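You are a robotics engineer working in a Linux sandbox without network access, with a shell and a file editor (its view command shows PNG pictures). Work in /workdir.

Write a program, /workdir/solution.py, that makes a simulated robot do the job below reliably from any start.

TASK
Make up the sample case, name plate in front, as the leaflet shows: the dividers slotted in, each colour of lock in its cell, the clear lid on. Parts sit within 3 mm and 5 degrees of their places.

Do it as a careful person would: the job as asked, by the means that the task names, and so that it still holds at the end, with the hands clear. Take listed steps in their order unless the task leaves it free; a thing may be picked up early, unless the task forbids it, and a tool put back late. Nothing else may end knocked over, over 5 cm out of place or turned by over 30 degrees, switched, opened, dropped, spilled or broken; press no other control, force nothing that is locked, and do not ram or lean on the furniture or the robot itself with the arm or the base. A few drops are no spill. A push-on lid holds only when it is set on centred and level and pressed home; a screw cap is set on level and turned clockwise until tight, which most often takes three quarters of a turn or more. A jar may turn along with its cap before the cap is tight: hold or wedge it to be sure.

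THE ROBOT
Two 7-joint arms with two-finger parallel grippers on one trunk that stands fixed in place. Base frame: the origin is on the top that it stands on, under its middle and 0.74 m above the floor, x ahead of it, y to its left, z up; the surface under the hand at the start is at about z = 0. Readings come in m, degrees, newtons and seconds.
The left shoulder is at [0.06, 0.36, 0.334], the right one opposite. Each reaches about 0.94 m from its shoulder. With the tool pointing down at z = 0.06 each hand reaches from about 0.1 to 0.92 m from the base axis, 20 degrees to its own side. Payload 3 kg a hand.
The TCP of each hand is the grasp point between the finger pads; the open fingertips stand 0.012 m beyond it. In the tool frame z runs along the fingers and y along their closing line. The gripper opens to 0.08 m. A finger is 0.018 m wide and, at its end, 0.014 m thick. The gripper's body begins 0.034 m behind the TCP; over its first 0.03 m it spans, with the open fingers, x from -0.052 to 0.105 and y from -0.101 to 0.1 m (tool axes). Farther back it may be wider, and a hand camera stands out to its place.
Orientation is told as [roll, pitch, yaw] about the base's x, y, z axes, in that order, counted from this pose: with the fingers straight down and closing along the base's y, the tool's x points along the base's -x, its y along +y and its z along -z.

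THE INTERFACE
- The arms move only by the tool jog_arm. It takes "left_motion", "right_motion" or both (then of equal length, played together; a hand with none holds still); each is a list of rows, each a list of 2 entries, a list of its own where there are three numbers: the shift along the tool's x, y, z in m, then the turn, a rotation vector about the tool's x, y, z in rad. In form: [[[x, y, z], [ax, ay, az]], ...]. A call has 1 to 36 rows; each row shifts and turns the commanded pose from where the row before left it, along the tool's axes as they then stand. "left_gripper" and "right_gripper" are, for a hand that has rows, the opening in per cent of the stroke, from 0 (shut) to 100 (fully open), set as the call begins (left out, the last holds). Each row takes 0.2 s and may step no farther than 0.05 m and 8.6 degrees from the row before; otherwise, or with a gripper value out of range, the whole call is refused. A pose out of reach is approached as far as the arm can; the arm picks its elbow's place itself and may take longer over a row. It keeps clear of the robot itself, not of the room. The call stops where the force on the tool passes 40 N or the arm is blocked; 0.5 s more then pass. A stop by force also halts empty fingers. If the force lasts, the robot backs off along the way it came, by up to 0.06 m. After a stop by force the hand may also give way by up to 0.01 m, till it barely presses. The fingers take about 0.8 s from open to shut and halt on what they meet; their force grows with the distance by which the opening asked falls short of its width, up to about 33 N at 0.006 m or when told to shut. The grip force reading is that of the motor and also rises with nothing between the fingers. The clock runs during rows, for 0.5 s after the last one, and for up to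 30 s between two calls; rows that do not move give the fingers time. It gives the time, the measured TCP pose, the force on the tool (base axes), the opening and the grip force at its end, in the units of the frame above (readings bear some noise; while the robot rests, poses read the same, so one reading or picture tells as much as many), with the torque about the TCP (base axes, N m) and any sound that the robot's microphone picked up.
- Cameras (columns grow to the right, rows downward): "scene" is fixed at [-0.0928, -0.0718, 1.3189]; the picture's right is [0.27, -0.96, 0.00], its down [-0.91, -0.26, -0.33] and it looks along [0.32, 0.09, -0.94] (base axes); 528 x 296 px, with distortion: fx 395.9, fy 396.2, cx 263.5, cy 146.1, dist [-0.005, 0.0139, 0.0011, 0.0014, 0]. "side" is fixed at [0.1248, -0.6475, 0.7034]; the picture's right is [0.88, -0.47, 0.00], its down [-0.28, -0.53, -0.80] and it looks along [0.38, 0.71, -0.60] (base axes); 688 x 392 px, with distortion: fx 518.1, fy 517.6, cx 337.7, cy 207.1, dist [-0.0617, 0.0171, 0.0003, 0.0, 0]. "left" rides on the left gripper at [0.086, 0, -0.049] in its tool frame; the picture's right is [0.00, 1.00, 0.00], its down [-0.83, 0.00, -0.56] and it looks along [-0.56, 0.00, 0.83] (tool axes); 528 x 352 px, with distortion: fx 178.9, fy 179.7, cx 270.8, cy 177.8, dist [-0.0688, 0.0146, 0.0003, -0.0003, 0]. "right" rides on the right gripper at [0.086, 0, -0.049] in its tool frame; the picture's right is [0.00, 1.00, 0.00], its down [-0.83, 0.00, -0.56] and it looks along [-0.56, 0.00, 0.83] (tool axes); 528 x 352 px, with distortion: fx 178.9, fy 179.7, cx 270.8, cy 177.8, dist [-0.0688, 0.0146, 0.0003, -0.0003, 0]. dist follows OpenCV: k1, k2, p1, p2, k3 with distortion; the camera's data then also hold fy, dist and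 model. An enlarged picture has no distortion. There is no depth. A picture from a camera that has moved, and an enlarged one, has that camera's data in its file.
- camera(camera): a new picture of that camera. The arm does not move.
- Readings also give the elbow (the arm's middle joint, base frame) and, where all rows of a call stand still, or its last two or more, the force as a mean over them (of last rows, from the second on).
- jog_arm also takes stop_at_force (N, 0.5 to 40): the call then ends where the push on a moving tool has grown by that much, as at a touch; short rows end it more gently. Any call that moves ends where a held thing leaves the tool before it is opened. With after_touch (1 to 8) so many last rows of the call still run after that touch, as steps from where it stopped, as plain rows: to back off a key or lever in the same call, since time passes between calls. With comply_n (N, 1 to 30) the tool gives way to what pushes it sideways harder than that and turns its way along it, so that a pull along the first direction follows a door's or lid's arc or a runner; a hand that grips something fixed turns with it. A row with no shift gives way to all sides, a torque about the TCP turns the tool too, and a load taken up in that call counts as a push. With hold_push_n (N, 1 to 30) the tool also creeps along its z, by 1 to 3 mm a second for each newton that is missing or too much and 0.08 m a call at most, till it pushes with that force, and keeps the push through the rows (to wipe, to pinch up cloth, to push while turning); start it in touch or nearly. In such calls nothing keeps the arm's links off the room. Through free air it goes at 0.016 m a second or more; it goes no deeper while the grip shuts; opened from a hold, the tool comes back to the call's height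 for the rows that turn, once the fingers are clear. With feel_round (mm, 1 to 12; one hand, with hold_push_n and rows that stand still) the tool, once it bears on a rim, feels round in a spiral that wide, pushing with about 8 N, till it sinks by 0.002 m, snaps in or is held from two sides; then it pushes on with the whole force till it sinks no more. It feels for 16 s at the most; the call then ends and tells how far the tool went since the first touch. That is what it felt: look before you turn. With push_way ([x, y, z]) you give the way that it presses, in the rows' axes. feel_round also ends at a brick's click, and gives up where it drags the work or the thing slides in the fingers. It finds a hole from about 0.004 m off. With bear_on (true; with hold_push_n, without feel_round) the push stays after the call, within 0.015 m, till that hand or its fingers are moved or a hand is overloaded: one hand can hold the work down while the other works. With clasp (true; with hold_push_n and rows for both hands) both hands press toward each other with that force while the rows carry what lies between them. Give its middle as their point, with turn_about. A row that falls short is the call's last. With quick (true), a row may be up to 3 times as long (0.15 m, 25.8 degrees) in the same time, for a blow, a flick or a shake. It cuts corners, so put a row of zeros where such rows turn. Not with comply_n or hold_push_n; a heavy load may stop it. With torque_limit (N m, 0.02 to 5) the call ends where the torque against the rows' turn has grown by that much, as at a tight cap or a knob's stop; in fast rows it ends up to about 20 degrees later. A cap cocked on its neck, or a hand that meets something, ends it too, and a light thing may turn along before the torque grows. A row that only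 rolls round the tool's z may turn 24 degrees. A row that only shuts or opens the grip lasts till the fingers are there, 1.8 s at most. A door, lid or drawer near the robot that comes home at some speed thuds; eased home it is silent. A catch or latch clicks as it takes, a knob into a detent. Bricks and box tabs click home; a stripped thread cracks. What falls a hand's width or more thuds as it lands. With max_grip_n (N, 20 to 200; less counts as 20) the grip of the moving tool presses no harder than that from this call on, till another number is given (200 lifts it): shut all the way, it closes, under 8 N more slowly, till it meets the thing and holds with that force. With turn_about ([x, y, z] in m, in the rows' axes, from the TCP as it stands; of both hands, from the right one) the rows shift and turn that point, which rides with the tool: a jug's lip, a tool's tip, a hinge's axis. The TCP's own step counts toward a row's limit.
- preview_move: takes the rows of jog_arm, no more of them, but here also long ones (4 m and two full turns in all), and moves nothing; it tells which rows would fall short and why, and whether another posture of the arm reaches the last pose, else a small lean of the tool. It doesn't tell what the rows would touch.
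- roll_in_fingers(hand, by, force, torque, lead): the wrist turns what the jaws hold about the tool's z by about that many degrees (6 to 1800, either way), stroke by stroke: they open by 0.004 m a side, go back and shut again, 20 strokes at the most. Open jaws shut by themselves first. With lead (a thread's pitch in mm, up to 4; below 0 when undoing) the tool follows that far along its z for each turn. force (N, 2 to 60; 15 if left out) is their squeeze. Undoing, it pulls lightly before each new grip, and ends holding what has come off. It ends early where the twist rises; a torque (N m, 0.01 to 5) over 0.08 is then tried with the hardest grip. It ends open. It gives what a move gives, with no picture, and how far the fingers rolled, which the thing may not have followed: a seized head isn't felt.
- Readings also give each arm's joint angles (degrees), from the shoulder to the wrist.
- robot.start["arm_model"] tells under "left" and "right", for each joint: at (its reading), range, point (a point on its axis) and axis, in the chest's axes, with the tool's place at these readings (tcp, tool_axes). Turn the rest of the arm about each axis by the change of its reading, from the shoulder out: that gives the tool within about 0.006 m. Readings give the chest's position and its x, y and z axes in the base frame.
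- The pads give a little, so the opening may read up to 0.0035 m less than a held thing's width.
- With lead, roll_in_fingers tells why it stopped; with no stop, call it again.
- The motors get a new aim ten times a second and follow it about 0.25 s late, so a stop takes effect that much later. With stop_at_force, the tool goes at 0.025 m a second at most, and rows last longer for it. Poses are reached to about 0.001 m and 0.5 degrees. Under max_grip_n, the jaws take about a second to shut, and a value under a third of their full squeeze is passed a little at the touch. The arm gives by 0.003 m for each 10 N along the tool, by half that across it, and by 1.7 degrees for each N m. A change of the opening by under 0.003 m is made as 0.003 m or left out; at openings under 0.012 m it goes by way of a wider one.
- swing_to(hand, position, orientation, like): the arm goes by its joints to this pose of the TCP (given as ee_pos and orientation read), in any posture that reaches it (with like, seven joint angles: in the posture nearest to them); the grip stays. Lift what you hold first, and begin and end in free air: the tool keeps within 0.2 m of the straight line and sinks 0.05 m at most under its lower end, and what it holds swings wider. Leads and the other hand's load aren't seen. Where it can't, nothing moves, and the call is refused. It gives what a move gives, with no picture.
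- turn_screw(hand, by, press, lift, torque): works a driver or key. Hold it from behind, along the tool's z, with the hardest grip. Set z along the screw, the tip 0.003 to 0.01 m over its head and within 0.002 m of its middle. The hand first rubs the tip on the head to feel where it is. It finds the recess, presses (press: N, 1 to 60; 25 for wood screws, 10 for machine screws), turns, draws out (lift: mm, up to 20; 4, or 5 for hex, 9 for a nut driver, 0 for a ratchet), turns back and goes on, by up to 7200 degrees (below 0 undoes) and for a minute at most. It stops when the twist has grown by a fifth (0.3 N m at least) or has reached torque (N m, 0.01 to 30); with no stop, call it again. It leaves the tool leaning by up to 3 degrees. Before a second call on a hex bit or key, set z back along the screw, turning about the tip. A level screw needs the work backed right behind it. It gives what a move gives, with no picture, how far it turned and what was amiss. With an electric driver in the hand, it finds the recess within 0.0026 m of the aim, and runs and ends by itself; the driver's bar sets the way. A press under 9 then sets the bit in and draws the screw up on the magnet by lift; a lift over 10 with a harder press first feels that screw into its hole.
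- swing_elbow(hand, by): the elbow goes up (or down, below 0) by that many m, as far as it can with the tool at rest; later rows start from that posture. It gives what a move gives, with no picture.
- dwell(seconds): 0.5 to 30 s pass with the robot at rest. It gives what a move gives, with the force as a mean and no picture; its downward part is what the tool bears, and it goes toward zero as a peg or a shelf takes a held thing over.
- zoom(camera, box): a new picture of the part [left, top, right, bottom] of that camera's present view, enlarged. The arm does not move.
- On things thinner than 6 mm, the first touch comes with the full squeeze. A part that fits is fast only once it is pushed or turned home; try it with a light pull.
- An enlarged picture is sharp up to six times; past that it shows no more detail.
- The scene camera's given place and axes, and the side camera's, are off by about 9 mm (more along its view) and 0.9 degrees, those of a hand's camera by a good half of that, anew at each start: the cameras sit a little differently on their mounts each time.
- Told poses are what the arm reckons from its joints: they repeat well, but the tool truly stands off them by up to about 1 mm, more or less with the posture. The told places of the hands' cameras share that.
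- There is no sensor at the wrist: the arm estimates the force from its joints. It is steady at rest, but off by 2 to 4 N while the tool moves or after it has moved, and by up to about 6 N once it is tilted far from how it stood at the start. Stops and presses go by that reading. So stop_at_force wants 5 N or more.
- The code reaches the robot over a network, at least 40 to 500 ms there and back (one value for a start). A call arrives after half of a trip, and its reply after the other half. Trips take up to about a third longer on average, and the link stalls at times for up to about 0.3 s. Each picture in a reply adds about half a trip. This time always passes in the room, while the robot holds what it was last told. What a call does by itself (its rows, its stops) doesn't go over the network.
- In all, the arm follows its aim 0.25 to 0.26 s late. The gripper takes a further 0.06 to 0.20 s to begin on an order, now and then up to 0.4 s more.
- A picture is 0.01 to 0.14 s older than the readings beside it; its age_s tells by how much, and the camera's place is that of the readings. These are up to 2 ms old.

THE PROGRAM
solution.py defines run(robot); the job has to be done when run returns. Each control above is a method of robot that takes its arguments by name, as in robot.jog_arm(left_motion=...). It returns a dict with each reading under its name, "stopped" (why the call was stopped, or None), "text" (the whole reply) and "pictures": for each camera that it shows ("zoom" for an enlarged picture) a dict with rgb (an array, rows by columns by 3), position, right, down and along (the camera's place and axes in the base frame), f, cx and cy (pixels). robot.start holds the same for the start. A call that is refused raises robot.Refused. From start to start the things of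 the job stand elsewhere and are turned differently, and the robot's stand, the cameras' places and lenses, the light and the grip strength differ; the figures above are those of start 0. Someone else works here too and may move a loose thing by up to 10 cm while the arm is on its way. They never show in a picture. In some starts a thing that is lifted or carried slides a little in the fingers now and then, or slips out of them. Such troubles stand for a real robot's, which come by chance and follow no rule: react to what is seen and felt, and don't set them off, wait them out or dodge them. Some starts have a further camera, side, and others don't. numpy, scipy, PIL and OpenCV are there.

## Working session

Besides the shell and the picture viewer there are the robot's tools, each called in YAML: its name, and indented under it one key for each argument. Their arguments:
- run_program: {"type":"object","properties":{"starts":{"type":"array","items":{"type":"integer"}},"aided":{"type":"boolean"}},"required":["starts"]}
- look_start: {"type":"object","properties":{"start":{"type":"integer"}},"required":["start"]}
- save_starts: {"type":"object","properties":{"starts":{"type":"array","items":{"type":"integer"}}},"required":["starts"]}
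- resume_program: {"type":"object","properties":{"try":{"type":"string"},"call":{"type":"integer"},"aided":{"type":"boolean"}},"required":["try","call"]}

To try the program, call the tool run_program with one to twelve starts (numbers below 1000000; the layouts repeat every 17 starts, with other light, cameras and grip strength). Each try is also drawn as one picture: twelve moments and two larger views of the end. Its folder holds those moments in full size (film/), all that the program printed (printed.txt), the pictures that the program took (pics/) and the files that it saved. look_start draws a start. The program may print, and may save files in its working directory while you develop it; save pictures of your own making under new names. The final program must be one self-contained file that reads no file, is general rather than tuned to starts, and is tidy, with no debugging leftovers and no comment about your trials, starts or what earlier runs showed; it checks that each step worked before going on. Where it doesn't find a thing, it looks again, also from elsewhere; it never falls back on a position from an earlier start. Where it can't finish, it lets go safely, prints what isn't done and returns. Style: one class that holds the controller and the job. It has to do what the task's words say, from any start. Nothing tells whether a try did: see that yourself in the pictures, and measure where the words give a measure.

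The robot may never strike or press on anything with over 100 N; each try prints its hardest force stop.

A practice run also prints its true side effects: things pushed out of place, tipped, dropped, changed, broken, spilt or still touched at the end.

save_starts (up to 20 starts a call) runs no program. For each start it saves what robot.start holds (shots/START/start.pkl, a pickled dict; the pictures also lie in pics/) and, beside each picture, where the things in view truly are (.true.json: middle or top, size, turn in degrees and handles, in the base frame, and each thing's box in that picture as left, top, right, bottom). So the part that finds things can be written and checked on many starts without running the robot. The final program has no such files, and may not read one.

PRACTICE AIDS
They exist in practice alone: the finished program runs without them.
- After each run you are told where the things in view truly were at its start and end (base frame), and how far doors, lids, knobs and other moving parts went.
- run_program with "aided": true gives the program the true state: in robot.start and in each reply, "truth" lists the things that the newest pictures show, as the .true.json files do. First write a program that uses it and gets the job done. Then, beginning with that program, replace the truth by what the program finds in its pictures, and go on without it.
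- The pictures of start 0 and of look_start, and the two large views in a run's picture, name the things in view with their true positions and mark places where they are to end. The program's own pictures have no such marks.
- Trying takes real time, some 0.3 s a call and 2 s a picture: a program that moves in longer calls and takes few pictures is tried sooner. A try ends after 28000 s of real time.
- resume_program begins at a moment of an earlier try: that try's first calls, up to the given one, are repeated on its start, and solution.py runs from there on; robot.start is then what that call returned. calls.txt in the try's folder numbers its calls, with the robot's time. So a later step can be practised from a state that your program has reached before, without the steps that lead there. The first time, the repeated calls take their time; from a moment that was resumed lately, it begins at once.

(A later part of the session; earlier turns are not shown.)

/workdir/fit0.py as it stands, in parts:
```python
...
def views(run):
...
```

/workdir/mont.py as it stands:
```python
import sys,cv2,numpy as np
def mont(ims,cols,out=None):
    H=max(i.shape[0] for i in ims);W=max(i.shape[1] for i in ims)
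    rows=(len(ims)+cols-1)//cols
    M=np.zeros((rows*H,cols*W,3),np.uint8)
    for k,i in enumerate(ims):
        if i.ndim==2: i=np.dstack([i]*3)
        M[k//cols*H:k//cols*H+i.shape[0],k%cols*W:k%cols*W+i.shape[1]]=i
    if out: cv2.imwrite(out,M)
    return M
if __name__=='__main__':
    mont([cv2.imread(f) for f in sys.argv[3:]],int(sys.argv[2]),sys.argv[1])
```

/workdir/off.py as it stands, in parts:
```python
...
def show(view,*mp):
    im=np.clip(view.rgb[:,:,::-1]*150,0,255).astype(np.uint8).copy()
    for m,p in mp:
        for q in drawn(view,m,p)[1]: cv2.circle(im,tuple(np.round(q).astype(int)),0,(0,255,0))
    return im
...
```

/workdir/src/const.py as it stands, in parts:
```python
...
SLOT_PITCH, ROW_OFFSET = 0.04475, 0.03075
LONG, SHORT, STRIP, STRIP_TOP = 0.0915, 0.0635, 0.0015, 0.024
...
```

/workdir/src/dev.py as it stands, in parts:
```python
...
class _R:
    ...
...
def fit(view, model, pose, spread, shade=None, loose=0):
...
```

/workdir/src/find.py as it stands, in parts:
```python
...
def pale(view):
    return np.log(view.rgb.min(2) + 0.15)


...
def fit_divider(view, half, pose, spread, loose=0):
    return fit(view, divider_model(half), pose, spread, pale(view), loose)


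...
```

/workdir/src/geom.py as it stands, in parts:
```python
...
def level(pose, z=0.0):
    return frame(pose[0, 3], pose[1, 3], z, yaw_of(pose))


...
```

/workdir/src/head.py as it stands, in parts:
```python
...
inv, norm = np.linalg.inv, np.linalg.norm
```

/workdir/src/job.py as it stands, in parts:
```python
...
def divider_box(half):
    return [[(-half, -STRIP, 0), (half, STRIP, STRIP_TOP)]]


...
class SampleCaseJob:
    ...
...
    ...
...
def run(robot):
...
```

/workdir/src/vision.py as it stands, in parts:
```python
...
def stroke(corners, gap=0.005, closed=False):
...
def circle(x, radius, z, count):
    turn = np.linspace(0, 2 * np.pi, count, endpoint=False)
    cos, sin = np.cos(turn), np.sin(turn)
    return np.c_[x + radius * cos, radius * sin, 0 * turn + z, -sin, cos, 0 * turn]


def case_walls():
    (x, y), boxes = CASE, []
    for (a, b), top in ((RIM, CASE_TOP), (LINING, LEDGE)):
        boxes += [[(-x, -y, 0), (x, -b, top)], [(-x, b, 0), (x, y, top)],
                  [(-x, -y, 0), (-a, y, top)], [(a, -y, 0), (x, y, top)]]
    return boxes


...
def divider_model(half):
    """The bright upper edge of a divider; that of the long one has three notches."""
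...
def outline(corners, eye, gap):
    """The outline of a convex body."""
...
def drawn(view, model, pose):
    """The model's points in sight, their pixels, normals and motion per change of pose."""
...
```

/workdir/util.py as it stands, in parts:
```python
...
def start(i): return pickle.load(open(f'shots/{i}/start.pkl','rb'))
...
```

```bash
        return SimpleNamespace(rgb=rgb, hand=pose, eye=pose @ mount, f=picture["f"],
                               centre=np.array([picture["cx"], picture["cy"]]),
                               screens=[(pose, hand_boxes(self.opening()))])

    def look_down(self, pose, height, half):
        """A picture straight down from that height on a patch round the pose."""
        above = [level(pose, height) @ frame(yaw=yaw, pitch=34.25) @ frame(*-CAMERA[:3, 3])
                 for yaw in (0, 180, 90, -90)]
        self.travel(self.choose([p for p in above if self.leaflet_gap(p) > 0.015]
                                or [raised(above[0], 0.15)]), 0.0)
        return self.look(patch(level(pose), half))

    def search(self, name, find, last, height=0.26, half=(0.15, 0.2)):
        """Looks where the thing was last seen, then from elsewhere, till find gives it."""
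        spots = [(frame(*spot), 0.42, (0.28, 0.36)) for spot in LOOKOUTS]
        if last is not None:
            spots.sort(key=lambda spot: apart(spot[0], last)[0])
            spots = [(last, height, half), (level(last), 0.3, (0.2, 0.26))] + spots
        for spot, height, half in spots:
            found = find(self.look_down(spot, height, half), spot[:2, 3], half[0])
            if found is not None:
                return found
        raise RuntimeError(f"the {name} is nowhere to be seen")

    def see_case(self, view, around, reach):
        pose, share = find_case(view, around, reach, 0 if self.hand in self.mount else 0.014)
        if share < 0.5:
            return None
        self.case = facing_like(level(pose), frame() if self.case is None else self.case)
        return self.case

    def refit_case(self, view):
        """Measures the case anew near its known place; tells whether it still stands there."""
        pose, share = fit_case(view, self.case, on_table(0.008, 3))
        if share < 0.45:
            return False
        before, self.case = self.case, level(pose)
        return apart(before, self.case)[0] < 0.005

    def inspect(self, picture):
        """A picture, by the given means, in which the case has just been measured."""
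        for _ in range(4):
            view = picture()
            if self.refit_case(view):
                return view
            self.search("case", self.see_case, self.case, 0.32, (0.22, 0.28))
        raise RuntimeError("the case cannot be measured")

    def top_view(self):
        return self.inspect(lambda: self.look_down(self.case, 0.24, (0.095, 0.13)))

    def slanted_view(self, yaws, back, margin):
        self.travel(self.choose([self.case @ frame(yaw=yaw) @ frame(-back, 0, 0.135)
                                 for yaw in yaws]), STROKE)
        return self.look(patch(self.case, np.add(CASE, margin), 0.03))

    def calibrate(self):
        """Finds from three sides of the case how the hand's camera sits, and the name plate."""
        self.search("case", self.see_case, self.case, 0.32, (0.22, 0.28))
        self.case = facing_like(self.case, frame())
        if self.case_home is None:
            self.case_home = self.case
        views, poses = [], []
        for yaws in ((0, 35, -35), (90, -90, 125, -125), (180, 145, -145)):
            stands = [self.case @ frame(yaw=yaw) @ frame(-back, 0, 0.14)
                      for yaw in yaws for back in (0.04, 0.02, 0.0)]
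            self.travel(self.choose(stands), STROKE)
            views.append(self.look(patch(self.case, np.add(CASE, 0.035), 0.03)))
            pose, share = fit_case(views[-1], self.case, [0.03, 0.03, 0.016, 0, 0, 2],
                                   [0, 0, 0, 2, 2, 0])
            if share < 0.5:
                raise RuntimeError("the case is not where it was")
            poses.append(pose)
        mount, case, misfit = solve_mount(views, poses)
        if misfit > 1.2:
            raise RuntimeError("the views of the case do not agree")
        plates = [max(plate_seen(view, pose @ frame(yaw=yaw)) for view, pose in zip(views, poses))
                  for yaw in (0, 180)]
        self.mount[self.hand] = mount
        self.case = case @ frame(yaw=180 * (plates[1] > max(plates[0], 0.2)))

    def calibrate_hand(self, hand):
        self.use(hand)
        self.calibrate()

    def survey(self):
        """Finds the leaflets, and notes where the parts lie."""
        views = [self.look_down(frame(*spot), 0.42, (0.28, 0.36)) for spot in LOOKOUTS[:2]]
        self.leaflet = find_leaflet(views)
        if self.leaflet is None:
            self.leaflet = self.search("leaflet", lambda view, *_: find_leaflet([view]), None)
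        for view in views[::-1]:
            around = view.eye[:2, 3]
            self.see_rack(view, around, 0.28)
            self.see_lid(view, around, 0.28)
            for colour in PLAN:
                self.see_lock(colour, view, around, 0.3)

    def see_rack(self, view, around, reach):
        found, merit = find_rack(view, around, reach)
        if not merit:
            return None
        self.rack = facing_like(found[0], frame())
        return found[1]

    def see_lid(self, view, around, reach):
        pose, share = find_lid(view, around, reach)
        if share < 0.55:
            return None
        self.lid = pose
        return pose

    def see_lock(self, colour, view, around, reach):
        for pose, merit in find_locks(view, colour, around, reach):
            if merit > (0.62 if colour == "black" else 0.5):
                self.locks[colour] = pose
                return view
        return None

    # ------------------------------------------------------------ the case

    def case_goal(self):
        """Where the case should go to face the front with room round it; None if it does."""
        spot, yaw = self.case[:2, 3], yaw_of(self.case)
        if norm(spot) > 0.2 and abs(yaw) < 32:
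            return None
        home = self.case_home[:2, 3] * max(1.0, 0.23 / norm(self.case_home[:2, 3]))
        while norm(spot) < 0.22:
            spot = spot + 0.1 * (home - spot)
        return frame(*spot, yaw=yaw if abs(yaw) < 32 else 0)

    def set_case(self):
        """Turns and slides the case by its walls, a stretch at a time."""
        for _ in range(8):
            if self.case_goal() is None:
                return
            self.top_view()
            goal = self.case_goal()
            if goal is None:
                return
            path = straight(self.case, goal, 0.004)
            path = path[:int(np.ceil(len(path) / (apart(self.case, goal)[1] // 65 + 1)))]
            walls = [frame(side * (CASE[0] - 0.005), SLOT_PITCH / 2, CASE_TOP, yaw + 90)
                     for side in (1, -1) for yaw in (0, 180)]
            walls += [frame(ROW_OFFSET, side * (CASE[1] - 0.005), CASE_TOP, yaw)
                      for side in (1, -1) for yaw in (0, 180)]
            hold = self.choose(walls, lambda wall: [path[k] @ wall for k in (0, len(path) // 2, -1)])
            self.travel(raised(self.case @ hold, 0.03), 0.022)
            self.grasp(self.case @ hold, 0.010, patch(self.case, CASE))
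            self.load.origin = None
            self.follow([pose @ hold for pose in path], stop_at_force=20)
            self.release(0.008)
            self.case = level(self.pose() @ inv(hold))
        raise RuntimeError("the case does not go where it should")

    def hover_at_case(self, hover):
        """Brings the loaded hand to that pose in the case's frame, wherever the case is now."""
        for _ in range(5):
            if self.case_goal() is not None:
                raise RuntimeError("the case has been moved out of the way")
            self.travel(self.case @ hover)
            if self.refit_case(self.look(patch(self.case, np.add(CASE, 0.01), 0.03))):
                return
            for ahead, height in ((0.03, 0.13), (-0.03, 0.18), (0.08, 0.26)):
                self.travel(level(self.case @ hover, height) @ frame(ahead))
                view = self.look(patch(self.case, (0.25, 0.25)))
                if self.see_case(view, self.case[:2, 3], 0.14) is not None:
                    break
        raise RuntimeError("the case cannot be measured")

    # ------------------------------------------------------------ the dividers

    def take_divider(self, half, strip, hold):
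        """Grips a standing divider; gives its pose in the hand."""
        self.travel(raised(strip @ hold, 0.032), 0.014)
        view = self.look(patch(strip, (half + 0.012, 0.02), STRIP_TOP))
        seen, share = fit_divider(view, half, strip, on_table(0.005, 3))
        if share < 0.7 or apart(seen, strip)[0] > 0.005:
            raise RuntimeError("the divider is not where it was")
        self.grasp(seen @ hold, 2 * STRIP, patch(seen, (half, STRIP)))
        x, _, z = (inv(self.pose()) @ seen)[:3, 3]
        return frame(x, 0, z)

    def draw_rack(self, dividers, distance):
        """Draws the rack away from the leaflets by its nearest divider."""
        half, strip = max(dividers, key=lambda divider: self.leaflet_gap(divider[1]))
        hold, pull = frame(z=STRIP_TOP - 0.003), frame(*-distance * self.leaflet[:3, 0])
        if self.leaflet_gap(strip @ hold) < 0.002:
            raise RuntimeError("the rack stands too near the leaflet")
        strip = self.choose([strip, strip @ frame(yaw=180)], lambda s: [s @ hold, pull @ s @ hold])
        self.take_divider(half, strip, hold)
        self.load.origin = None
        self.move(pull @ self.aim[self.hand], 0.003, stop_at_force=14)
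        self.release(0.009)
        self.rack = pull @ self.rack

    def fetch_divider(self, half, goal):
        """Lifts a divider from the rack; gives its pose in the hand and its way in the case."""
        hold = frame(0.0775 - half, 0, STRIP_TOP - 0.002)
        for _ in range(3):
            dividers = self.search("rack", self.see_rack, self.rack, 0.25, (0.1, 0.15))
            fitting = [strip for length, strip in dividers if length == half]
            if not fitting:
                raise RuntimeError("that divider is not in the rack")
            strip = max(fitting, key=self.leaflet_gap)
            ways = [(strip @ frame(yaw=a), goal @ frame(yaw=b)) for b in (0, 180) for a in (0, 180)]
            strip, way = self.choose(ways, lambda w: [w[0] @ hold, self.case @ w[1] @ hold])
            room = self.leaflet_gap(strip @ hold)
            if room > 0.005:
                held = self.take_divider(half, strip, hold)
                self.rise()
                return held, way
            self.draw_rack(dividers, 0.011 - room)
        raise RuntimeError("the rack does not come clear of the leaflet")

    def slot_divider(self, index):
        half, goal = seat(index)
        if index not in self.slotted:
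            held, goal = self.fetch_divider(half, goal)
            self.insert_divider(half, held, goal)
            self.slotted.add(index)
        self.check_divider(index)

    def insert_divider(self, half, held, goal):
        for _ in range(3):
            self.hover_at_case(level(goal @ inv(held), CRUISE))
            view = self.look(patch(self.pose() @ frame(-0.05), (0.042, 0.01)))
            seen, share = fit_divider(view, half, view.hand @ held, [0.012, 0.001, 0.006, 0, 4, 0],
                                      [0, 0, 0, 0, 0, 1])
            if share > 0.6:
                held = inv(view.hand) @ seen
            target = self.case @ goal @ inv(held)
            self.move(raised(target, 0.035), 0.004, rest=1)
            self.arrive(raised(target, 0.035))
            if self.feel(raised(target, -0.002), 9.0) < 0.006:
                self.release()
                return
            self.rise()
        raise RuntimeError("the divider does not go into its slots")

    def check_divider(self, index):
        """Sees whether the divider sits on the floor, and presses down an end that does not."""
        half, goal = seat(index)
        for _ in range(4):
            view = self.inspect(lambda: self.slanted_view((-45, 45, -135, 135), 0.03, 0.012))
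            view.screens.append((self.case, case_walls()))
            seen, share = fit_divider(view, half, self.case @ goal, [0.003, 0, 0.012, 0, 4, 0])
            if share < 0.6:
                self.slotted.discard(index)
                raise RuntimeError("the divider is not in its slots")
            heights = place(inv(self.case @ goal) @ seen, [(-half, 0, 0), (half, 0, 0)])[:, 2]
            if heights.max() < 0.002:
                return
            top = frame((half - 0.025) * (2 * heights.argmax() - 1), 0, STRIP_TOP + FINGERTIP)
            press = self.choose([self.case @ goal @ top @ frame(yaw=yaw) for yaw in (0, 180)])
            self.travel(raised(press, 0.03), 0.0)
            self.feel(raised(press, -0.003), 14.0, 0.002)
            self.rise()
        raise RuntimeError("the divider does not go down")

    # ------------------------------------------------------------ the locks

    def room_for_grip(self, lock, things):
        """What the fingers and the hand have to spare at a lock, for both ways round."""
        return [min(gap(lock @ hold, hand_boxes(0.036), things),
                    self.leaflet_gap(lock @ hold) - 0.005) for hold in lock_holds()]

    def make_room(self, lock, things):
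        """Slides and turns a lock on the table to where the fingers get round it."""
        body = [[(LOCK_X[0], -0.013, -1), (-LOCK_X[0], 0.013, 1)]]
        free = min(gap(lock, body, things), 0.003) - 0.0005
        x, y, z = place(lock, (-0.0045, 0, LOCK_TOP + FINGERTIP))
        shifts = [(0, 0)] + [frame(yaw=way)[:2, 0] * distance for way in range(0, 360, 30)
                             for distance in (0.008, 0.016, 0.026, 0.04)]
        plans = []
        for (dx, dy), turn in itertools.product(shifts, range(-60, 61, 15)):
            touch, end = frame(x, y, z, -turn / 2), frame(x + dx, y + dy, z, turn / 2)
            goal = end @ inv(touch) @ lock
            if (min(self.leaflet_gap(touch), self.leaflet_gap(end)) > 0.003
                    and all(gap(p, body, things) > free for p in straight(lock, goal, 0.01)[::-2])):
                room = min(max(self.room_for_grip(goal, things)), 0.005)
                plans.append((room - 0.03 * np.hypot(dx, dy) - 2e-5 * abs(turn), touch, end))
        if not plans:
            raise RuntimeError("there is no room to take hold of the lock")
        _, touch, end = max(plans, key=lambda plan: plan[0])
        self.choose([touch], lambda _: [touch, end])
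        self.slide(touch, end, 0.0025)
        return end @ inv(touch) @ lock

    def fetch_lock(self, colour, goal):
        """Lifts the lock from the table; gives its pose in the hand."""
        for tries_left in range(5, -1, -1):
            view = self.search(f"{colour} lock", lambda *where: self.see_lock(colour, *where),
                               frame(*self.locks[colour][:2, 3]) if colour in self.locks else None,
                               0.22, (0.085, 0.12))
            lock = self.locks[colour]
            if norm((view.eye - lock)[:2, 3]) > 0.02 and tries_left:
                continue
            things = np.vstack([things_round(view, lock),
                                place(self.case, rectangle(CASE, CASE_TOP)[:, :3])])
            rooms = self.room_for_grip(lock, things)
            if max(rooms) > 0 or not tries_left:
                break
            self.locks[colour] = self.make_room(lock, things)
        holds = [hold for hold, room in zip(lock_holds(), rooms) if room >= min(0, max(rooms))]
        hold = self.choose(holds, lambda hold: [lock @ hold, self.case @ goal @ hold])
        if self.leaflet_gap(lock @ hold) < 0:
            raise RuntimeError("the lock lies too near the leaflet")
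        self.travel(level(lock @ hold, HOVER), 0.036)
        seen, share = fit(self.look(patch(lock, (0.04, 0.03), 0.01)), lock_model, lock,
                          on_table(0.004, 5))
        if share < 0.42 or apart(seen, lock)[0] > 0.004:
            raise RuntimeError("the lock is not where it was")
        self.grasp(seen @ hold, 2 * LOCK_HALF_WIDTH.max(), patch(seen, (0.024, 0.014)))
        x, _, z = (inv(self.pose()) @ seen)[:3, 3]
        self.rise()
        return frame(x, 0, z, yaw_of(hold))

    def lay_lock(self, index):
        colour, goal = PLAN[index], cell(index)
        if colour not in self.slotted:
            held = self.fetch_lock(colour, goal)
            self.hover_at_case(level(goal @ inv(held), CRUISE))
            view = self.look(patch(self.pose() @ held, (0.04, 0.03), 0.01))
            seen, share = fit(view, lock_model, view.hand @ held, [0.006, 0.001, 0.005, 0, 10, 0])
            rest = LEDGE if index % 4 in (1, 2) else CASE_TOP + 0.001
            target = self.case @ level(goal @ inv(held), rest + FINGERTIP + 0.0005)
            self.move(raised(target, 0.006), 0.005, rest=1)
            self.arrive(raised(target, 0.006))
            self.feel(target, step=0.002)
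            self.release(0.004)
            self.slotted.add(colour)
        self.centre_lock(index)

    def lock_in_cell(self, view, index):
        """The pose of a cell's lock, if it lies there."""
        view.screens = view.screens[:1] + [(self.case, case_walls())] + [
            (self.case @ goal, divider_box(half)) for half, goal in map(seat, range(4))]
        goal = self.case @ cell(index)
        seen, share = best_of(fit(view, lock_model, goal @ frame(yaw=yaw), on_table(0.008, 10))
                              for yaw in (0, -18, 18))
        return seen if share > 0.5 else None

    def centre_lock(self, index, view=None):
        """Nudges the lock until it lies straight in the middle of its cell."""
        for count in range(7):
            lock = self.lock_in_cell(self.top_view() if count or view is None else view, index)
            if lock is None:
                self.slotted.discard(PLAN[index])
                raise RuntimeError("the lock does not lie in its cell")
            goal = self.case @ cell(index)
            if np.all(np.less(apart(lock, goal), (0.0013, 2.0) if count < 3 else (0.002, 3.2))):
                return
            aside = (inv(goal) @ lock @ frame(-0.0045))[1, 3]
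            spot = frame(-0.0045, -aside / 2, LOCK_TOP + FINGERTIP)
            spot = self.choose([spot, spot @ frame(yaw=180)], lambda spot: [goal @ spot])
            self.slide(lock @ spot, goal @ spot, 0.0018 + 0.0003 * count)
        raise RuntimeError("the lock does not stay in the middle of its cell")

    def check_locks(self):
        view = self.top_view()
        for index in range(len(PLAN)):
            self.centre_lock(index, view)

    # ------------------------------------------------------------ the lid

    def close_lid(self):
        lid = None if "lid" not in self.slotted else self.lid_on_case()
        if lid is None:
            lid = self.search("lid", self.see_lid, self.lid)
        for _ in range(3):
            self.put_lid(lid)
            lid = self.lid_on_case()
            if lid is None:
                raise RuntimeError("the lid is not on the case")
            if np.all(np.less(apart(lid, self.case @ frame(z=LEDGE)), (0.0017, 2.0))):
                return
        raise RuntimeError("the lid does not sit in the middle")

    def lid_on_case(self):
        view = self.top_view()
        lid, share = fit_lid(view, self.case @ frame(z=LEDGE), on_table(0.01, 4))
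        return lid if share > 0.45 else None

    def put_lid(self, lid):
        ways = [(frame(z=KNOB_TOP - 0.005, yaw=a), frame(z=LEDGE, yaw=b))
                for a in (0, 180, 30, -30, 150, -150, 90, -90) for b in (0, 180)]
        ways = [way for way in ways if self.leaflet_gap(lid @ way[0]) > 0.005] or ways
        hold, goal = self.choose(ways, lambda w: [lid @ w[0], self.case @ w[1] @ w[0]])
        self.travel(raised(lid @ hold, 0.045), 0.04)
        seen, share = fit_lid(self.look(patch(lid, np.add(LID, 0.01))), lid, on_table(0.005, 2))
        if share < 0.35 or apart(seen, lid)[0] > 0.005:
            raise RuntimeError("the lid is not where it was")
        self.grasp(seen @ hold, 0.022, patch(seen, LID))
        held = inv(self.pose()) @ seen
        self.rise()
        for _ in range(3):
            self.hover_at_case(level(goal @ inv(held), CRUISE + 0.01))
            view = self.look(patch(self.pose() @ held, np.add(LID, 0.01)))
            seen, share = fit_lid(view, view.hand @ held, [0.005, 0.002, 0.004, 0, 0, 4],
                                  [0, 0, 0, 2, 2, 0])
            if share > 0.4:
                held = inv(view.hand) @ seen
            target = self.case @ goal @ inv(held)
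            self.move(raised(target, 0.011), 0.005, rest=1)
            self.arrive(raised(target, 0.011))
            if self.feel(raised(target, -0.003), 10.0, 0.002) < 0.006:
                self.release(0.012)
                self.slotted.add("lid")
                return
            self.rise()
        raise RuntimeError("the lid does not go down onto the case")

    # ------------------------------------------------------------ the job

    def attempt(self, name, step, *arguments):
        for _ in range(6):
            try:
                if self.leaflet is not None:
                    self.set_case()
                step(*arguments)
                return True
            except (RuntimeError, self.robot.Refused) as trouble:
                print(f"{name}: {trouble}")
                self.let_go()
        return False

    def run(self):
        steps = [(f"set up the {hand} camera", self.calibrate_hand, hand)
                 for hand in ("left", "right")]
        steps += [("look over the table", self.survey)]
        steps += [(f"slot in divider {index + 1}", self.slot_divider, index) for index in range(4)]
        steps += [(f"lay in the {colour} lock", self.lay_lock, index)
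                  for index, colour in enumerate(PLAN)]
        steps += [("check the locks", self.check_locks), ("put the lid on", self.close_lid)]
        while steps and self.attempt(*steps[0]):
            steps.pop(0)
        self.park()
        print("Not done: " + ", ".join(step[0] for step in steps) if steps else "The case is made up.")


def run(robot):
    SampleCaseJob(robot).run()
E
python3 - <<'E'
s=open('/workdir/src/job.py').read()
s=s.replace('''def divider_box(half):''','''def lock_holds():
    return [frame(-0.0035, 0, FINGERTIP + 0.0055, yaw) for yaw in (0, 180)]


def divider_box(half):''')
open('/workdir/src/job.py','w').write(s)
s=open('/workdir/src/find.py').read()
s=s.replace('''    return sample(image, project(view, points), 0), points
''','''    seen = in_sight(view, points.reshape(-1, 3)).reshape(x.shape)
    return sample(image, project(view, points), 0) * seen, points
''')
s=s.replace('''    pose = fit(view, lid_model, pose, spread, brass(view), loose)[0]
    return fit(view, lid_model, pose, np.zeros(6), loose=np.add(spread, loose))''','''    return fit(view, lid_model, pose, spread, brass(view), loose)''')
s+='''
def plate_seen(view, case):
    """How much brass shows in the middle of the wall that the pose takes for the front."""
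    if place(inv(case), view.eye[:3, 3])[0] > -CASE[0] - 0.01:
        return 0.0
    y, z = np.meshgrid(np.linspace(-0.018, 0.018, 19), np.linspace(0.008, 0.03, 12))
    pixels = project(view, place(case, np.dstack([0 * y - CASE[0] - 0.001, y, z])))
    return float(sample(brass(view), pixels, 0).mean())


def things_round(view, lock):
    """Points on whatever stands near a lock, from a picture taken straight above it."""
    _, saturation, value = hsv(view.rgb)
    taken = (saturation > 0.3) | (value < 0.5) | (dye(view, "white") > 0.6)
    plan, points = plan_view(view, np.float32(taken), lock[:2, 3], 0.085, 0.009, 0.001)
    x, y, _ = np.moveaxis(place(inv(lock), points), -1, 0)
    taken = np.uint8((plan > 0.5) & ((abs(x) > 0.027) | (abs(y) > 0.0175)))
    taken = cv2.morphologyEx(taken, cv2.MORPH_OPEN, np.ones((3, 3)))
    border = taken > cv2.erode(taken, np.ones((3, 3)))
    return np.vstack([points[border][::2], points[::6, ::6][taken[::6, ::6] > 0]]) + [0, 0, 0.006]

'''
open('/workdir/src/find.py','w').write(s)
E
cat > src/dev.py <<'E'


# ---- development hooks (not part of the final program)
import pickle as _pk, sys as _sys, traceback as _tb
_L = open("dev.txt", "w"); _V = []; _T = {}; _J = []
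np.set_printoptions(precision=1, suppress=True, linewidth=200)
def _log(*a): print(f"[{len(_V)-1} t{_J[0].state['clock']:.0f}]", *a, file=_L, flush=True)
def _dif(a, b):
    d = inv(a) @ b; return np.r_[d[:3, 3] * 1000, Rotation.from_matrix(d[:3, :3]).as_rotvec(degrees=True)]
def _who():
    f = _sys._getframe(2); n = []
    while f:
        if 'self' in f.f_locals and isinstance(f.f_locals['self'], SampleCaseJob) and not f.f_code.co_name.startswith(('<', '_')): n.append(f.f_code.co_name)
        f = f.f_back
    return '<'.join(n[:3])
class _R:
    def __init__(s, r): s.r = r; s.truth = None
    def __getattr__(s, k): return getattr(s.r, k)
    def zoom(s, **k):
        o = s.r.zoom(**k); s.truth = o.get('truth'); s.raw = o['pictures']['zoom']['rgb']; return o
    def jog_arm(s, **k):
        o = s.r.jog_arm(**k)
        if o['stopped']: _log('STOP', _who(), o['stopped'], o[_J[0].hand + '_ee_pos'], o[_J[0].hand + '_contact_force'], o[_J[0].hand + '_opening'])
        for key in o:
            if 'sound' in key and o[key]: _log('SOUND', o[key])
        return o
def _wrap(name, after):
    f = getattr(SampleCaseJob, name)
    def _g(self, *a, **k):
        r = f(self, *a, **k); after(self, r, *a); return r
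    setattr(SampleCaseJob, name, _g)
def _look(self, v, *a):
    d = dict(vars(v)); rgb = d.pop('rgb'); d['gain'] = rgb.mean((0, 1), dtype=float) / np.mean(self.robot.raw, (0, 1)); d.update(tag=_who(), side=self.hand, truth=self.robot.truth, case=self.case, screens=list(v.screens), fits=[]); _V.append(d)
    _pk.dump(_V, open('views.pkl', 'wb'))
_wrap('look', _look)
_wrap('feel', lambda s, r, *a: _log('feel', _who(), f'{r*1000:.1f}', _dif(a[0], s.pose()), s.state[s.hand + '_contact_force']))
_wrap('grasp', lambda s, r, *a: _log('grasp', s.hand, _dif(a[0], s.pose()), s.opening(), s.state[s.hand + '_joint angles']))
_wrap('slide', lambda s, r, *a: _log('slide', _dif(a[0], a[1])))
_wrap('calibrate', lambda s, r, *a: _log('mount', s.hand, _dif(CAMERA, s.mount[s.hand]), _dif(frame(), s.case)))
_wrap('attempt', lambda s, r, *a: _log('STEP', a[0], r))
_wrap('let_go', lambda s, r, *a: _log('TROUBLE', repr(_sys.exc_info()[1])))
_fit = fit
def fit(view, model, pose, spread, shade=None, loose=0):
    p, q = _fit(view, model, pose, spread, shade, loose); w = _who()
    if not w.startswith('see_') and model is not case_outline:
        e = ''; key = {case_model: 'sample case', lid_model: 'case lid', lock_model: 'sample lock'}.get(model, 'g divider|t divider')
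        c = place(p, (0, 0, {case_model: .019, lid_model: .0115, lock_model: .009}.get(model, .012)))
        T = [t for t in _V[-1]['truth'] or [] if any(k in t['name'] for k in key.split('|'))]
        if T:
            t = min(T, key=lambda t: norm(t['centre'] - c)); e = f"err {(c - t['centre']) * 1000} {wrap(yaw_of(p) - t['yaw'], 90):.1f} tilt {t['tilt']}"
        _log('fit', w, key[-7:], _dif(pose, p), f'{q:.2f}', e); _V[-1]['fits'].append((key, pose, p, q))
    return p, q
def _finder(name, show):
    f = globals()[name]
    def g(*a, **k):
        r = f(*a, **k); _log(name, show(r, *a)); return r
    globals()[name] = g
_xy = lambda p: None if p is None else _dif(frame(), p)[[0, 1, 5]]
_finder('find_case', lambda r, *a: f'{_xy(r[0])} {r[1]:.2f}'); _finder('find_lid', lambda r, *a: f'{_xy(r[0])} {r[1]:.2f}')
_finder('find_rack', lambda r, *a: f'{r[0] and _xy(r[0][0])} {r[1]:.2f}'); _finder('find_leaflet', lambda r, *a: _xy(r))
_finder('find_locks', lambda r, *a: a[1] + ' ' + ' '.join(f'{_xy(p)} {q:.2f}' for p, q in r[:2])); _finder('solve_mount', lambda r, *a: round(r[2], 2))
def run(robot):
    j = SampleCaseJob(_R(robot)); _J.append(j)
    try: j.run()
    finally: _pk.dump(_V, open('views.pkl', 'wb'))
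    if j.robot.truth:
        T = j.robot.truth; c = [t for t in T if t['name'] == 'sample case']
        if c:
            C = frame(*c[0]['centre'][:2], 0, c[0]['yaw'] + 90) @ frame(.0005); o = []
            for t in T:
                p = inv(C) @ frame(*t['centre'], t['yaw'] + 90); n = t['name']
                if 'sample lock' in n: G = [cell(PLAN.index(n.split()[0])) @ frame(z=.009)]
                elif n.endswith('divider'): G = [seat(k)[1] @ frame(z=.012, yaw=90) for k in range(4)]
                elif 'case lid' in n: G = [frame(z=LEDGE + .0115)]
                else: continue
                d = min((_dif(g, p if 'lock' in n else facing_like(p, g)) for g in G), key=norm); o.append((n[:3], round(norm(d[:3]), 1), round(abs(d[5])), t['tilt']))
            print(len(o), 'worst mm', max(k[1] for k in o), 'deg', max(k[2] for k in o), 'tilt', max(k[3] for k in o)); _log('END', [tuple(map(str, k)) for k in o])
E
cat > build.sh <<'E'
#!/bin/sh
cd /workdir/src && cat head.py const.py geom.py vision.py find.py job.py $1 > ../solution.py && cd .. && python3 -m py_compile solution.py && wc -l solution.py
E
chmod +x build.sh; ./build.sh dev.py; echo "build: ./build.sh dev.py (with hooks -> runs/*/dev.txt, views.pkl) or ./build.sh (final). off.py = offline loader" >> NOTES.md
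```

```text
1349 solution.py
```

run_program:
  starts: [0]
  aided: true

```text
start 0: the program ran to its end; ended at 264 s after 86 calls; force stops 0; side effects: none; picture: runs/012_start0/film.png
truly, at the start (base frame, m): sample case middle [0.29, -0.077, 0.019], turned -104.0 degrees; long divider middle [0.488, 0.178, 0.017], turned -76.0 degrees; short divider middle [0.395, 0.155, 0.017], turned -76.0 degrees; short divider middle [0.426, 0.163, 0.017], turned -76.0 degrees; short divider middle [0.457, 0.17, 0.017], turned -76.0 degrees; red sample lock middle [0.5, -0.02, 0.009], turned -81.0 degrees; orange sample lock middle [0.426, -0.084, 0.009], turned -99.0 degrees; yellow sample lock middle [0.495, -0.176, 0.009], turned 24.0 degrees; green sample lock middle [0.427, 0.046, 0.009], turned 40.0 degrees; blue sample lock middle [0.426, -0.189, 0.009], turned -102.0 degrees; purple sample lock middle [0.5, -0.105, 0.009], turned -86.0 degrees; white sample lock middle [0.425, -0.017, 0.009], turned -81.0 degrees; black sample lock middle [0.495, 0.055, 0.009], turned -94.0 degrees; clear case lid middle [0.274, 0.222, 0.012], turned -75.0 degrees; lock leaflet middle [0.639, -0.42, 0.133], turned -90.0 degrees; sample leaflet middle [0.639, 0.06, 0.133], turned -90.0 degrees
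truly, at the end (base frame, m): sample case middle [0.291, -0.078, 0.019], turned -104.0 degrees; long divider middle [0.292, -0.077, 0.018], turned -104.0 degrees; short divider middle [0.37, 0.155, 0.017], turned -77.0 degrees; short divider middle [0.401, 0.16, 0.017], turned -77.0 degrees; short divider middle [0.433, 0.167, 0.017], turned -77.0 degrees; red sample lock middle [0.5, -0.02, 0.009], turned -81.0 degrees; orange sample lock middle [0.426, -0.084, 0.009], turned -99.0 degrees; yellow sample lock middle [0.495, -0.176, 0.009], turned 24.0 degrees; green sample lock middle [0.427, 0.046, 0.009], turned 40.0 degrees; blue sample lock middle [0.426, -0.189, 0.009], turned -102.0 degrees; purple sample lock middle [0.5, -0.105, 0.009], turned -86.0 degrees; white sample lock middle [0.425, -0.017, 0.009], turned -81.0 degrees; black sample lock middle [0.495, 0.055, 0.009], turned -94.0 degrees; clear case lid middle [0.274, 0.222, 0.012], turned -75.0 degrees; large plunger middle [0.49, -0.511, 0.023], turned -90.0 degrees; large spring middle [0.43, -0.467, 0.021], turned -90.0 degrees
slot in divider 2: the divider is not where it was
slot in divider 2: the divider is not where it was
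slot in divider 2: the divider is not where it was
slot in divider 2: the divider is not where it was
slot in divider 2: the divider is not where it was
slot in divider 2: the divider is not where it was
Not done: slot in divider 2, slot in divider 3, slot in divider 4, lay in the red lock, lay in the orange lock, lay in the yellow lock, lay in the green lock, lay in the blue lock, lay in the purple lock, lay in the white lock, lay in the black lock, check the locks, put the lid on
13 worst mm 314.2 deg 144 tilt 0
```

```bash
cd /workdir && head -48 runs/012_start0/dev.txt | sed 's/  */ /g' | cut -c1-190; cat >> off.py <<'E'
def load(run):
    if not run.startswith('runs/'): run=glob.glob('runs/'+run)[0]
    L=pickle.load(open(run+'/views.pkl','rb'));F=sorted(glob.glob(run+'/pics/*zoom.png'),key=lambda f:int(os.path.basename(f).split('_')[0]));V=[]
    for l,f in zip(L,F[-len(L):]):
        v=SimpleNamespace(**l);v.rgb=np.float32(cv2.imread(f)[:,:,::-1]*l['gain']);v.file=f;V.append(v)
    return V
def shown(v):
    M={'sample case':case_model,'case lid':lid_model,'sample lock':lock_model}
    im=show(v,*[(M.get(k,divider_model(SHORT)),p) for k,_,p,q in v.fits]);cv2.putText(im,os.path.basename(v.file)[:4]+v.tag[:40],(2,12),0,.4,(0,0,255));return im
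if __name__=='__main__':
    import sys
    ims=[]
    for a in sys.argv[1:]:
        if 'start' in a: V=load(a)
        else: ims.append(shown(V[int(a)]))
    mont(ims,min(3,len(ims)),'v/a.png')
E
python3 off.py 012_start0 13 14 15 16 17 18
```

```text
[0 t8] find_case [295.7 -75.4 -13.9] 0.81
[1 t14] fit calibrate<calibrate_hand<attempt le case [-0.1 0. -0.3 0. -0.2 0. ] 0.88 err [2.2 1. 5.9] 0.1 tilt 0
[2 t19] fit calibrate<calibrate_hand<attempt le case [-0.1 0.4 -0.4 -0.1 0.2 -0. ] 0.94 err [ 2.5 -2.4 5.8] -0.0 tilt 0
[3 t24] fit calibrate<calibrate_hand<attempt le case [-0.1 -0. -0.2 -0.3 0.4 0.3] 0.91 err [-1.2 -2.6 5.6] 0.0 tilt 0
[3 t24] solve_mount 0.32
[3 t24] mount left [-2. -4.2 4.1 0. -0. -0. ] [290.6 -77.7 0. 0. 0. -14. ]
[3 t24] STEP set up the left camera True
[4 t40] find_case [286.4 -83.8 -14.5] 0.94
[5 t46] fit calibrate<calibrate_hand<attempt le case [-0.1 0. -0.4 -0. -0.3 -0. ] 0.91 err [-3.8 -6.9 -1. ] -0.5 tilt 0
[6 t51] fit calibrate<calibrate_hand<attempt le case [-0.1 -0.4 -0.2 -0. 0.2 -0. ] 0.96 err [ 7.5 -5.4 -1. ] -0.5 tilt 0
[7 t56] fit calibrate<calibrate_hand<attempt le case [ 0.3 0.1 -0. -0.2 0.4 0.1] 0.96 err [ 5.9 5.6 -1.1] -0.5 tilt 0
[7 t56] solve_mount 0.21
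[7 t56] mount right [ 8. 2.6 0.9 -0.1 -0.2 -0.2] [291.1 -77.6 0. 0. 0. -14.5]
[7 t56] STEP set up the right camera True
[9 t69] find_leaflet [542.4 121.1 0. ]
[9 t69] find_rack [438.4 163.8 15. ] 3.97
[9 t69] find_lid [273.5 221.8 14.9] 0.89
[9 t69] find_locks red [499.4 -22.8 10.6] 0.91 [492.3 -23.9 28.1] 0.22
[9 t69] find_locks orange [424.3 -86.6 -9.2] 0.93 [ 220.1 471.9 -177.9] 0.42
[9 t69] find_locks yellow [259.2 220.2 11.5] 0.25 [213.1 272. 112. ] 0.25
[9 t69] find_locks green [426.1 44.9 129.5] 0.96 [431.8 37.9 -50. ] 0.32
[9 t69] find_locks blue 
[9 t69] find_locks purple [ 495.3 -101.8 48.4] 0.22
[9 t69] find_locks white [423.7 -18.7 9.2] 0.78 [671.5 193. 90. ] 0.47
[9 t69] find_locks black [494.4 52.8 -4.1] 0.90 [503.5 55.1 11.8] 0.21
[9 t69] find_rack [440.4 163.1 12. ] 4.00
[9 t69] find_lid [275.9 221. 14.9] 1.00
[9 t69] find_locks red [500.7 -22.1 8.8] 0.89 [ 485. -27.1 -154. ] 0.26
[9 t69] find_locks orange [426.1 -85.5 -9.6] 0.83 [409.6 -81.2 161.1] 0.19
[9 t69] find_locks yellow [ 493.8 -178. 112.2] 0.77 [277.3 211.6 -69.3] 0.31
[9 t69] find_locks green [428. 45.2 131. ] 0.80 [433. 41.8 106.7] 0.21
[9 t69] find_locks blue [ 425.2 -190.8 -11.1] 0.93 [ 415.7 -189. 169. ] 0.38
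[9 t69] find_locks purple [ 499.4 -107.2 3.8] 0.91 [ 491.9 -107.4 28.7] 0.26
[9 t69] find_locks white [425.4 -18.4 9.5] 0.73 [557.9 245. -88.4] 0.44
[9 t69] find_locks black [496. 53.3 -5.9] 0.92 [ 270.3 -274.5 -108. ] 0.57
[9 t69] STEP look over the table True
[10 t96] find_rack [444.4 167.1 12. ] 3.98
[11 t103] fit take_divider<draw_rack<fetch_divider divider [ 0.4 1.3 0. -0. -0. -0.1] 0.81 err [-1.1 0.9 0. ] -1.0 tilt 0
[11 t107] feel grasp<take_divider<draw_rack 0.1 [-0.4 0.9 0.1 0.2 0.1 0.1] [0.6, 0.6, -0.9]
[11 t109] grasp right [-0.3 0.6 0.2 0.2 0.1 0.2] 0.0025 [40.0, 41.1, 16.7, 110.2, -20.9, 31.8, -32.4]
[12 t121] find_rack [409.9 161.1 15. ] 3.98
[13 t129] fit take_divider<fetch_divider<slot_divider divider [ 0.6 0.9 0. -0. -0. -0.1] 0.94 err [-0.3 0.5 0. ] -0.3 tilt 0
[13 t136] feel grasp<take_divider<fetch_divider 0.3 [ 0.2 -0.1 0.3 0. 0. -0.5] [-0.3, -1.1, 1.2]
[13 t138] grasp right [ 0.2 -0.2 0.4 0. 0.1 -0.4] 0.0024 [36.4, 47.0, 16.8, 98.5, -20.3, 37.6, -37.9]
[14 t145] fit refit_case<hover_at_case<insert_divider le case [ 0. 0.2 0. 0. -0. -0. ] 0.97 err [ 0.6 -0.3 0. ] -0.5 tilt 0
[15 t145] fit insert_divider<slot_divider<attempt divider [ 0.5 0.9 4. -0. -3.7 0. ] 0.64 err [-1.1 0.6 3.8] 0.4 tilt 0
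[15 t151] STOP follow<move<feel stopped in row 13 (right hand): the force on the tool changed by as much as was asked; the commanded pose now lies on the row's line, as far along as the tool
[15 t156] feel insert_divider<slot_divider<attempt 5.5 [ 0.1 -0.3 5.5 -0.2 -0.4 0.4] [-1.8, -0.4, 2.1]
```

View /workdir/v/a.png

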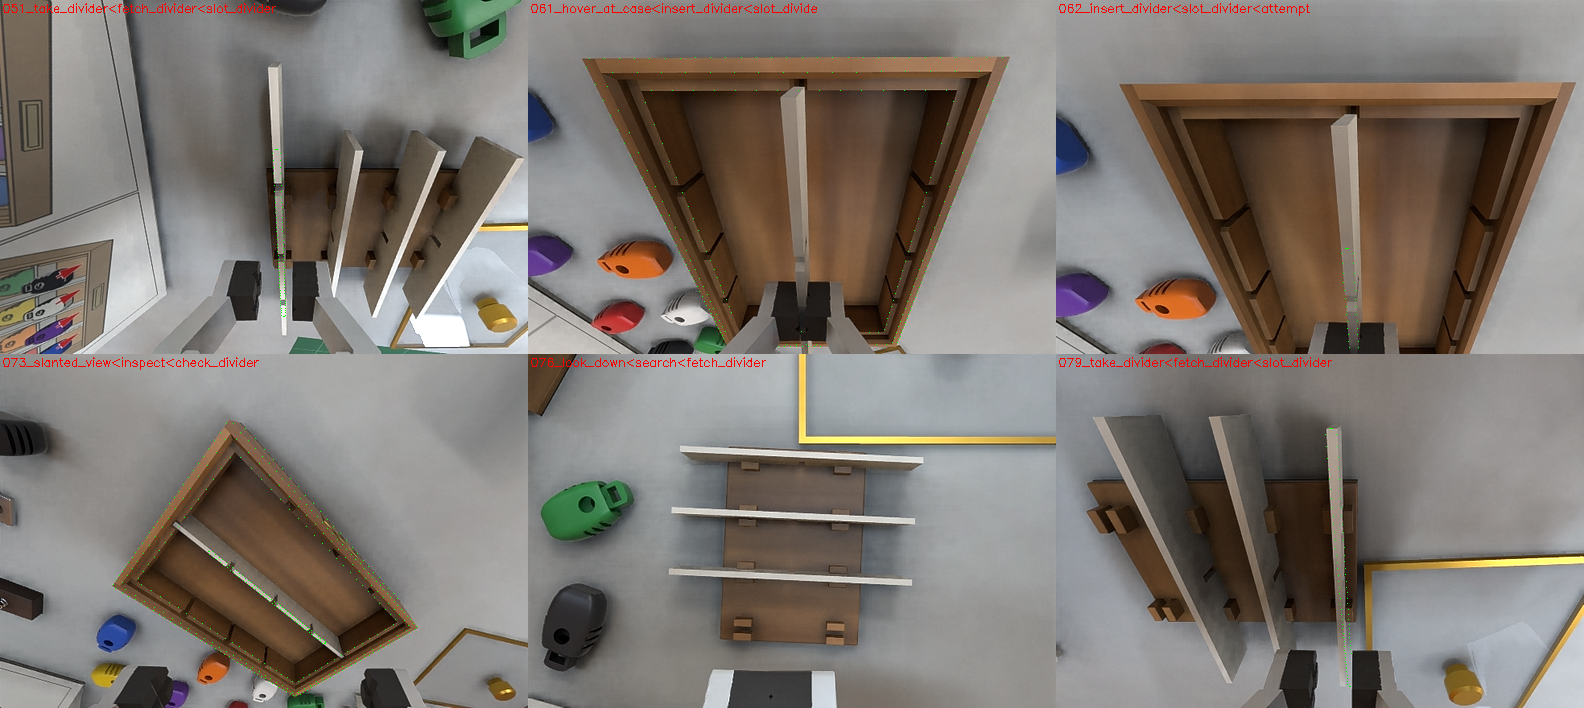

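```bash
cd /workdir && cat > ed.py <<'E'
def rep(f,*pairs):
    p='/workdir/src/'+f+'.py';s=open(p).read()
    for a,b in zip(pairs[::2],pairs[1::2]):
        assert s.count(a)==1,(s.count(a),a)
        s=s.replace(a,b)
    open(p,'w').write(s)
def fn(f,name,text):
    """replace the def called name (function or method) by text"""
    import re
    p='/workdir/src/'+f+'.py';s=open(p).read()
    m=re.search(r'^( *)def '+name+r'\(',s,re.M);ind=len(m.group(1));L=s[m.start():].split('\n');n=1
    while n<len(L) and (not L[n].strip() or len(L[n])-len(L[n].lstrip())>ind): n+=1
    while not L[n-1].strip(): n-=1
    rest='\n'.join(L[n:])
    open(p,'w').write(s[:m.start()]+(text.strip('\n')+'\n'+rest if text else rest.lstrip('\n')))
E
python3 - <<'E'
from ed import *
fn('vision','divider_model','''
def divider_top(half):
    """The bright upper face of a divider, but for a border that a narrow side face blurs."""
    cuts = [k * SLOT_PITCH + side for k in (-1, 0, 1) for side in (-0.0033, 0.0033)]
    ends = [-half] + (cuts if half == LONG else []) + [half]
    rows, z = [], STRIP_TOP
    for a, b in zip(ends[::2], ends[1::2]):
        rows += [stroke([(a, -STRIP, z), (b, -STRIP, z)], 0.003),
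                 stroke([(b, STRIP, z), (a, STRIP, z)], 0.003),
                 stroke([(b, -0.0005, z), (b, 0.0005, z)], 0.0002 if b == half else 0.001),
                 stroke([(a, 0.0005, z), (a, -0.0005, z)], 0.0002 if a == -half else 0.001)]
    rows = np.vstack(rows)

    def model(eye):
        slant = np.cross(eye - rows[:, :3], rows[:, 3:])[:, 2] / (eye[2] - z)
        return rows[(slant < 0.008) | (slant > 0.15) | (rows[:, 3] == 0)]

    return model


def divider_outline(half):
    corners = np.array(list(itertools.product((-half, half), (-STRIP, STRIP), (0, STRIP_TOP))))
    return lambda eye: outline(corners, eye, 0.001)
''')
rep('find','divider_model(half)','divider_top(half)')
rep('job','''            seen, share = fit_divider(view, half, view.hand @ held, [0.012, 0.001, 0.006, 0, 4, 0],
                                      [0, 0, 0, 0, 0, 1])
            if share > 0.6:
                held = inv(view.hand) @ seen
''','''            seen, share = fit(view, divider_outline(half), view.hand @ held,
                              [0.012, 0.001, 0, 0, 0, 0], pale(view), [0, 0, 0.002, 0.3, 1, 0.5])
            if share > 0.6:
                held = level(inv(view.hand) @ seen, held[2, 3])
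''','''            seen, share = fit_divider(view, half, self.case @ goal, [0.003, 0, 0.012, 0, 4, 0])
            if share < 0.6:''','''            seen, share = fit(view, divider_outline(half), self.case @ goal,
                              [0.002, 0, 0.014, 0, 5, 0], pale(view))
            if share < 0.45:''','''            view.screens.append((self.case, case_walls()))
''','''            view.screens += self.case_screens(range(index))
''','''        view.screens = view.screens[:1] + [(self.case, case_walls())] + [
            (self.case @ goal, divider_box(half)) for half, goal in map(seat, range(4))]
''','''        view.screens[1:] = self.case_screens(range(4))
''','''    def inspect(self, picture):''','''    def case_screens(self, dividers):
        return [(self.case, case_walls())] + [(self.case @ goal, divider_box(half))
                                              for half, goal in map(seat, dividers)]

    def inspect(self, picture):''')
rep('dev',"_V[-1]['fits'].append((key, pose, p, q))","_V[-1]['fits'].append((key, pose, p, q, drawn(view, model, p)[1]))","o['stopped'], o[","o['stopped'][:110], o[")
s=open('off.py').read()
s=s.replace("im=show(v,*[(M.get(k,divider_model(SHORT)),p) for k,_,p,q in v.fits]);","im=show(v);[cv2.circle(im,tuple(np.round(q).astype(int)),0,(0,255,0)) for f in v.fits for q in f[4]];")
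open('off.py','w').write(s)
E
cat > lg.sh <<'E'
#!/bin/sh
# lg.sh run pattern
grep -E "${2:-.}" /workdir/runs/$1/dev.txt | sed -E 's/  +/ /g; s/\[ /[/g; s/ \]/]/g; s/(<[a-z_]+)<[a-z_]+/\1/; s/-0\.( |\])/0\1/g; s/([0-9])\.( |\])/\1\2/g; s/.workdir.runs.//; s/.dev.txt//' | cut -c1-${3:-170}
E
chmod +x lg.sh; ./build.sh dev.py
```

```text
1364 solution.py
```

run_program:
  starts: [0]
  aided: true

```text
start 0: the program ran to its end; ended at 1246 s after 572 calls; force stops 0; side effects: none; picture: runs/013_start0/film.png
truly, at the start (base frame, m): sample case middle [0.29, -0.077, 0.019], turned -104.0 degrees; long divider middle [0.488, 0.178, 0.017], turned -76.0 degrees; short divider middle [0.395, 0.155, 0.017], turned -76.0 degrees; short divider middle [0.426, 0.163, 0.017], turned -76.0 degrees; short divider middle [0.457, 0.17, 0.017], turned -76.0 degrees; red sample lock middle [0.5, -0.02, 0.009], turned -81.0 degrees; orange sample lock middle [0.426, -0.084, 0.009], turned -99.0 degrees; yellow sample lock middle [0.495, -0.176, 0.009], turned 24.0 degrees; green sample lock middle [0.427, 0.046, 0.009], turned 40.0 degrees; blue sample lock middle [0.426, -0.189, 0.009], turned -102.0 degrees; purple sample lock middle [0.5, -0.105, 0.009], turned -86.0 degrees; white sample lock middle [0.425, -0.017, 0.009], turned -81.0 degrees; black sample lock middle [0.495, 0.055, 0.009], turned -94.0 degrees; clear case lid middle [0.274, 0.222, 0.012], turned -75.0 degrees; lock leaflet middle [0.639, -0.42, 0.133], turned -90.0 degrees; sample leaflet middle [0.639, 0.06, 0.133], turned -90.0 degrees
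truly, at the end (base frame, m): sample case middle [0.291, -0.075, 0.019], turned -104.0 degrees; long divider middle [0.292, -0.075, 0.018], turned -104.0 degrees; short divider middle [0.303, -0.032, 0.018], turned 166.0 degrees; short divider middle [0.292, -0.075, 0.018], turned 166.0 degrees; short divider middle [0.281, -0.119, 0.018], turned 166.0 degrees; red sample lock middle [0.337, -0.018, 0.015], turned -104.0 degrees; orange sample lock middle [0.327, -0.061, 0.015], turned -103.0 degrees; yellow sample lock middle [0.317, -0.105, 0.015], turned -104.0 degrees; green sample lock middle [0.305, -0.148, 0.015], turned -105.0 degrees; blue sample lock middle [0.278, -0.002, 0.015], turned -103.0 degrees; purple sample lock middle [0.267, -0.046, 0.015], turned -104.0 degrees; white sample lock middle [0.256, -0.089, 0.015], turned -105.0 degrees; black sample lock middle [0.246, -0.134, 0.015], turned -105.0 degrees; clear case lid middle [0.292, -0.074, 0.042], turned -104.0 degrees; large plunger middle [0.49, -0.511, 0.023], turned -90.0 degrees; large plunger middle [0.49, -0.465, 0.023], turned -90.0 degrees
lay in the green lock: the lock is not where it was
check the locks: the lock does not stay in the middle of its cell
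check the locks: the lock does not lie in its cell
put the lid on: the lid does not sit in the middle
The case is made up.
13 worst mm 1.3 deg 1 tilt 0
```

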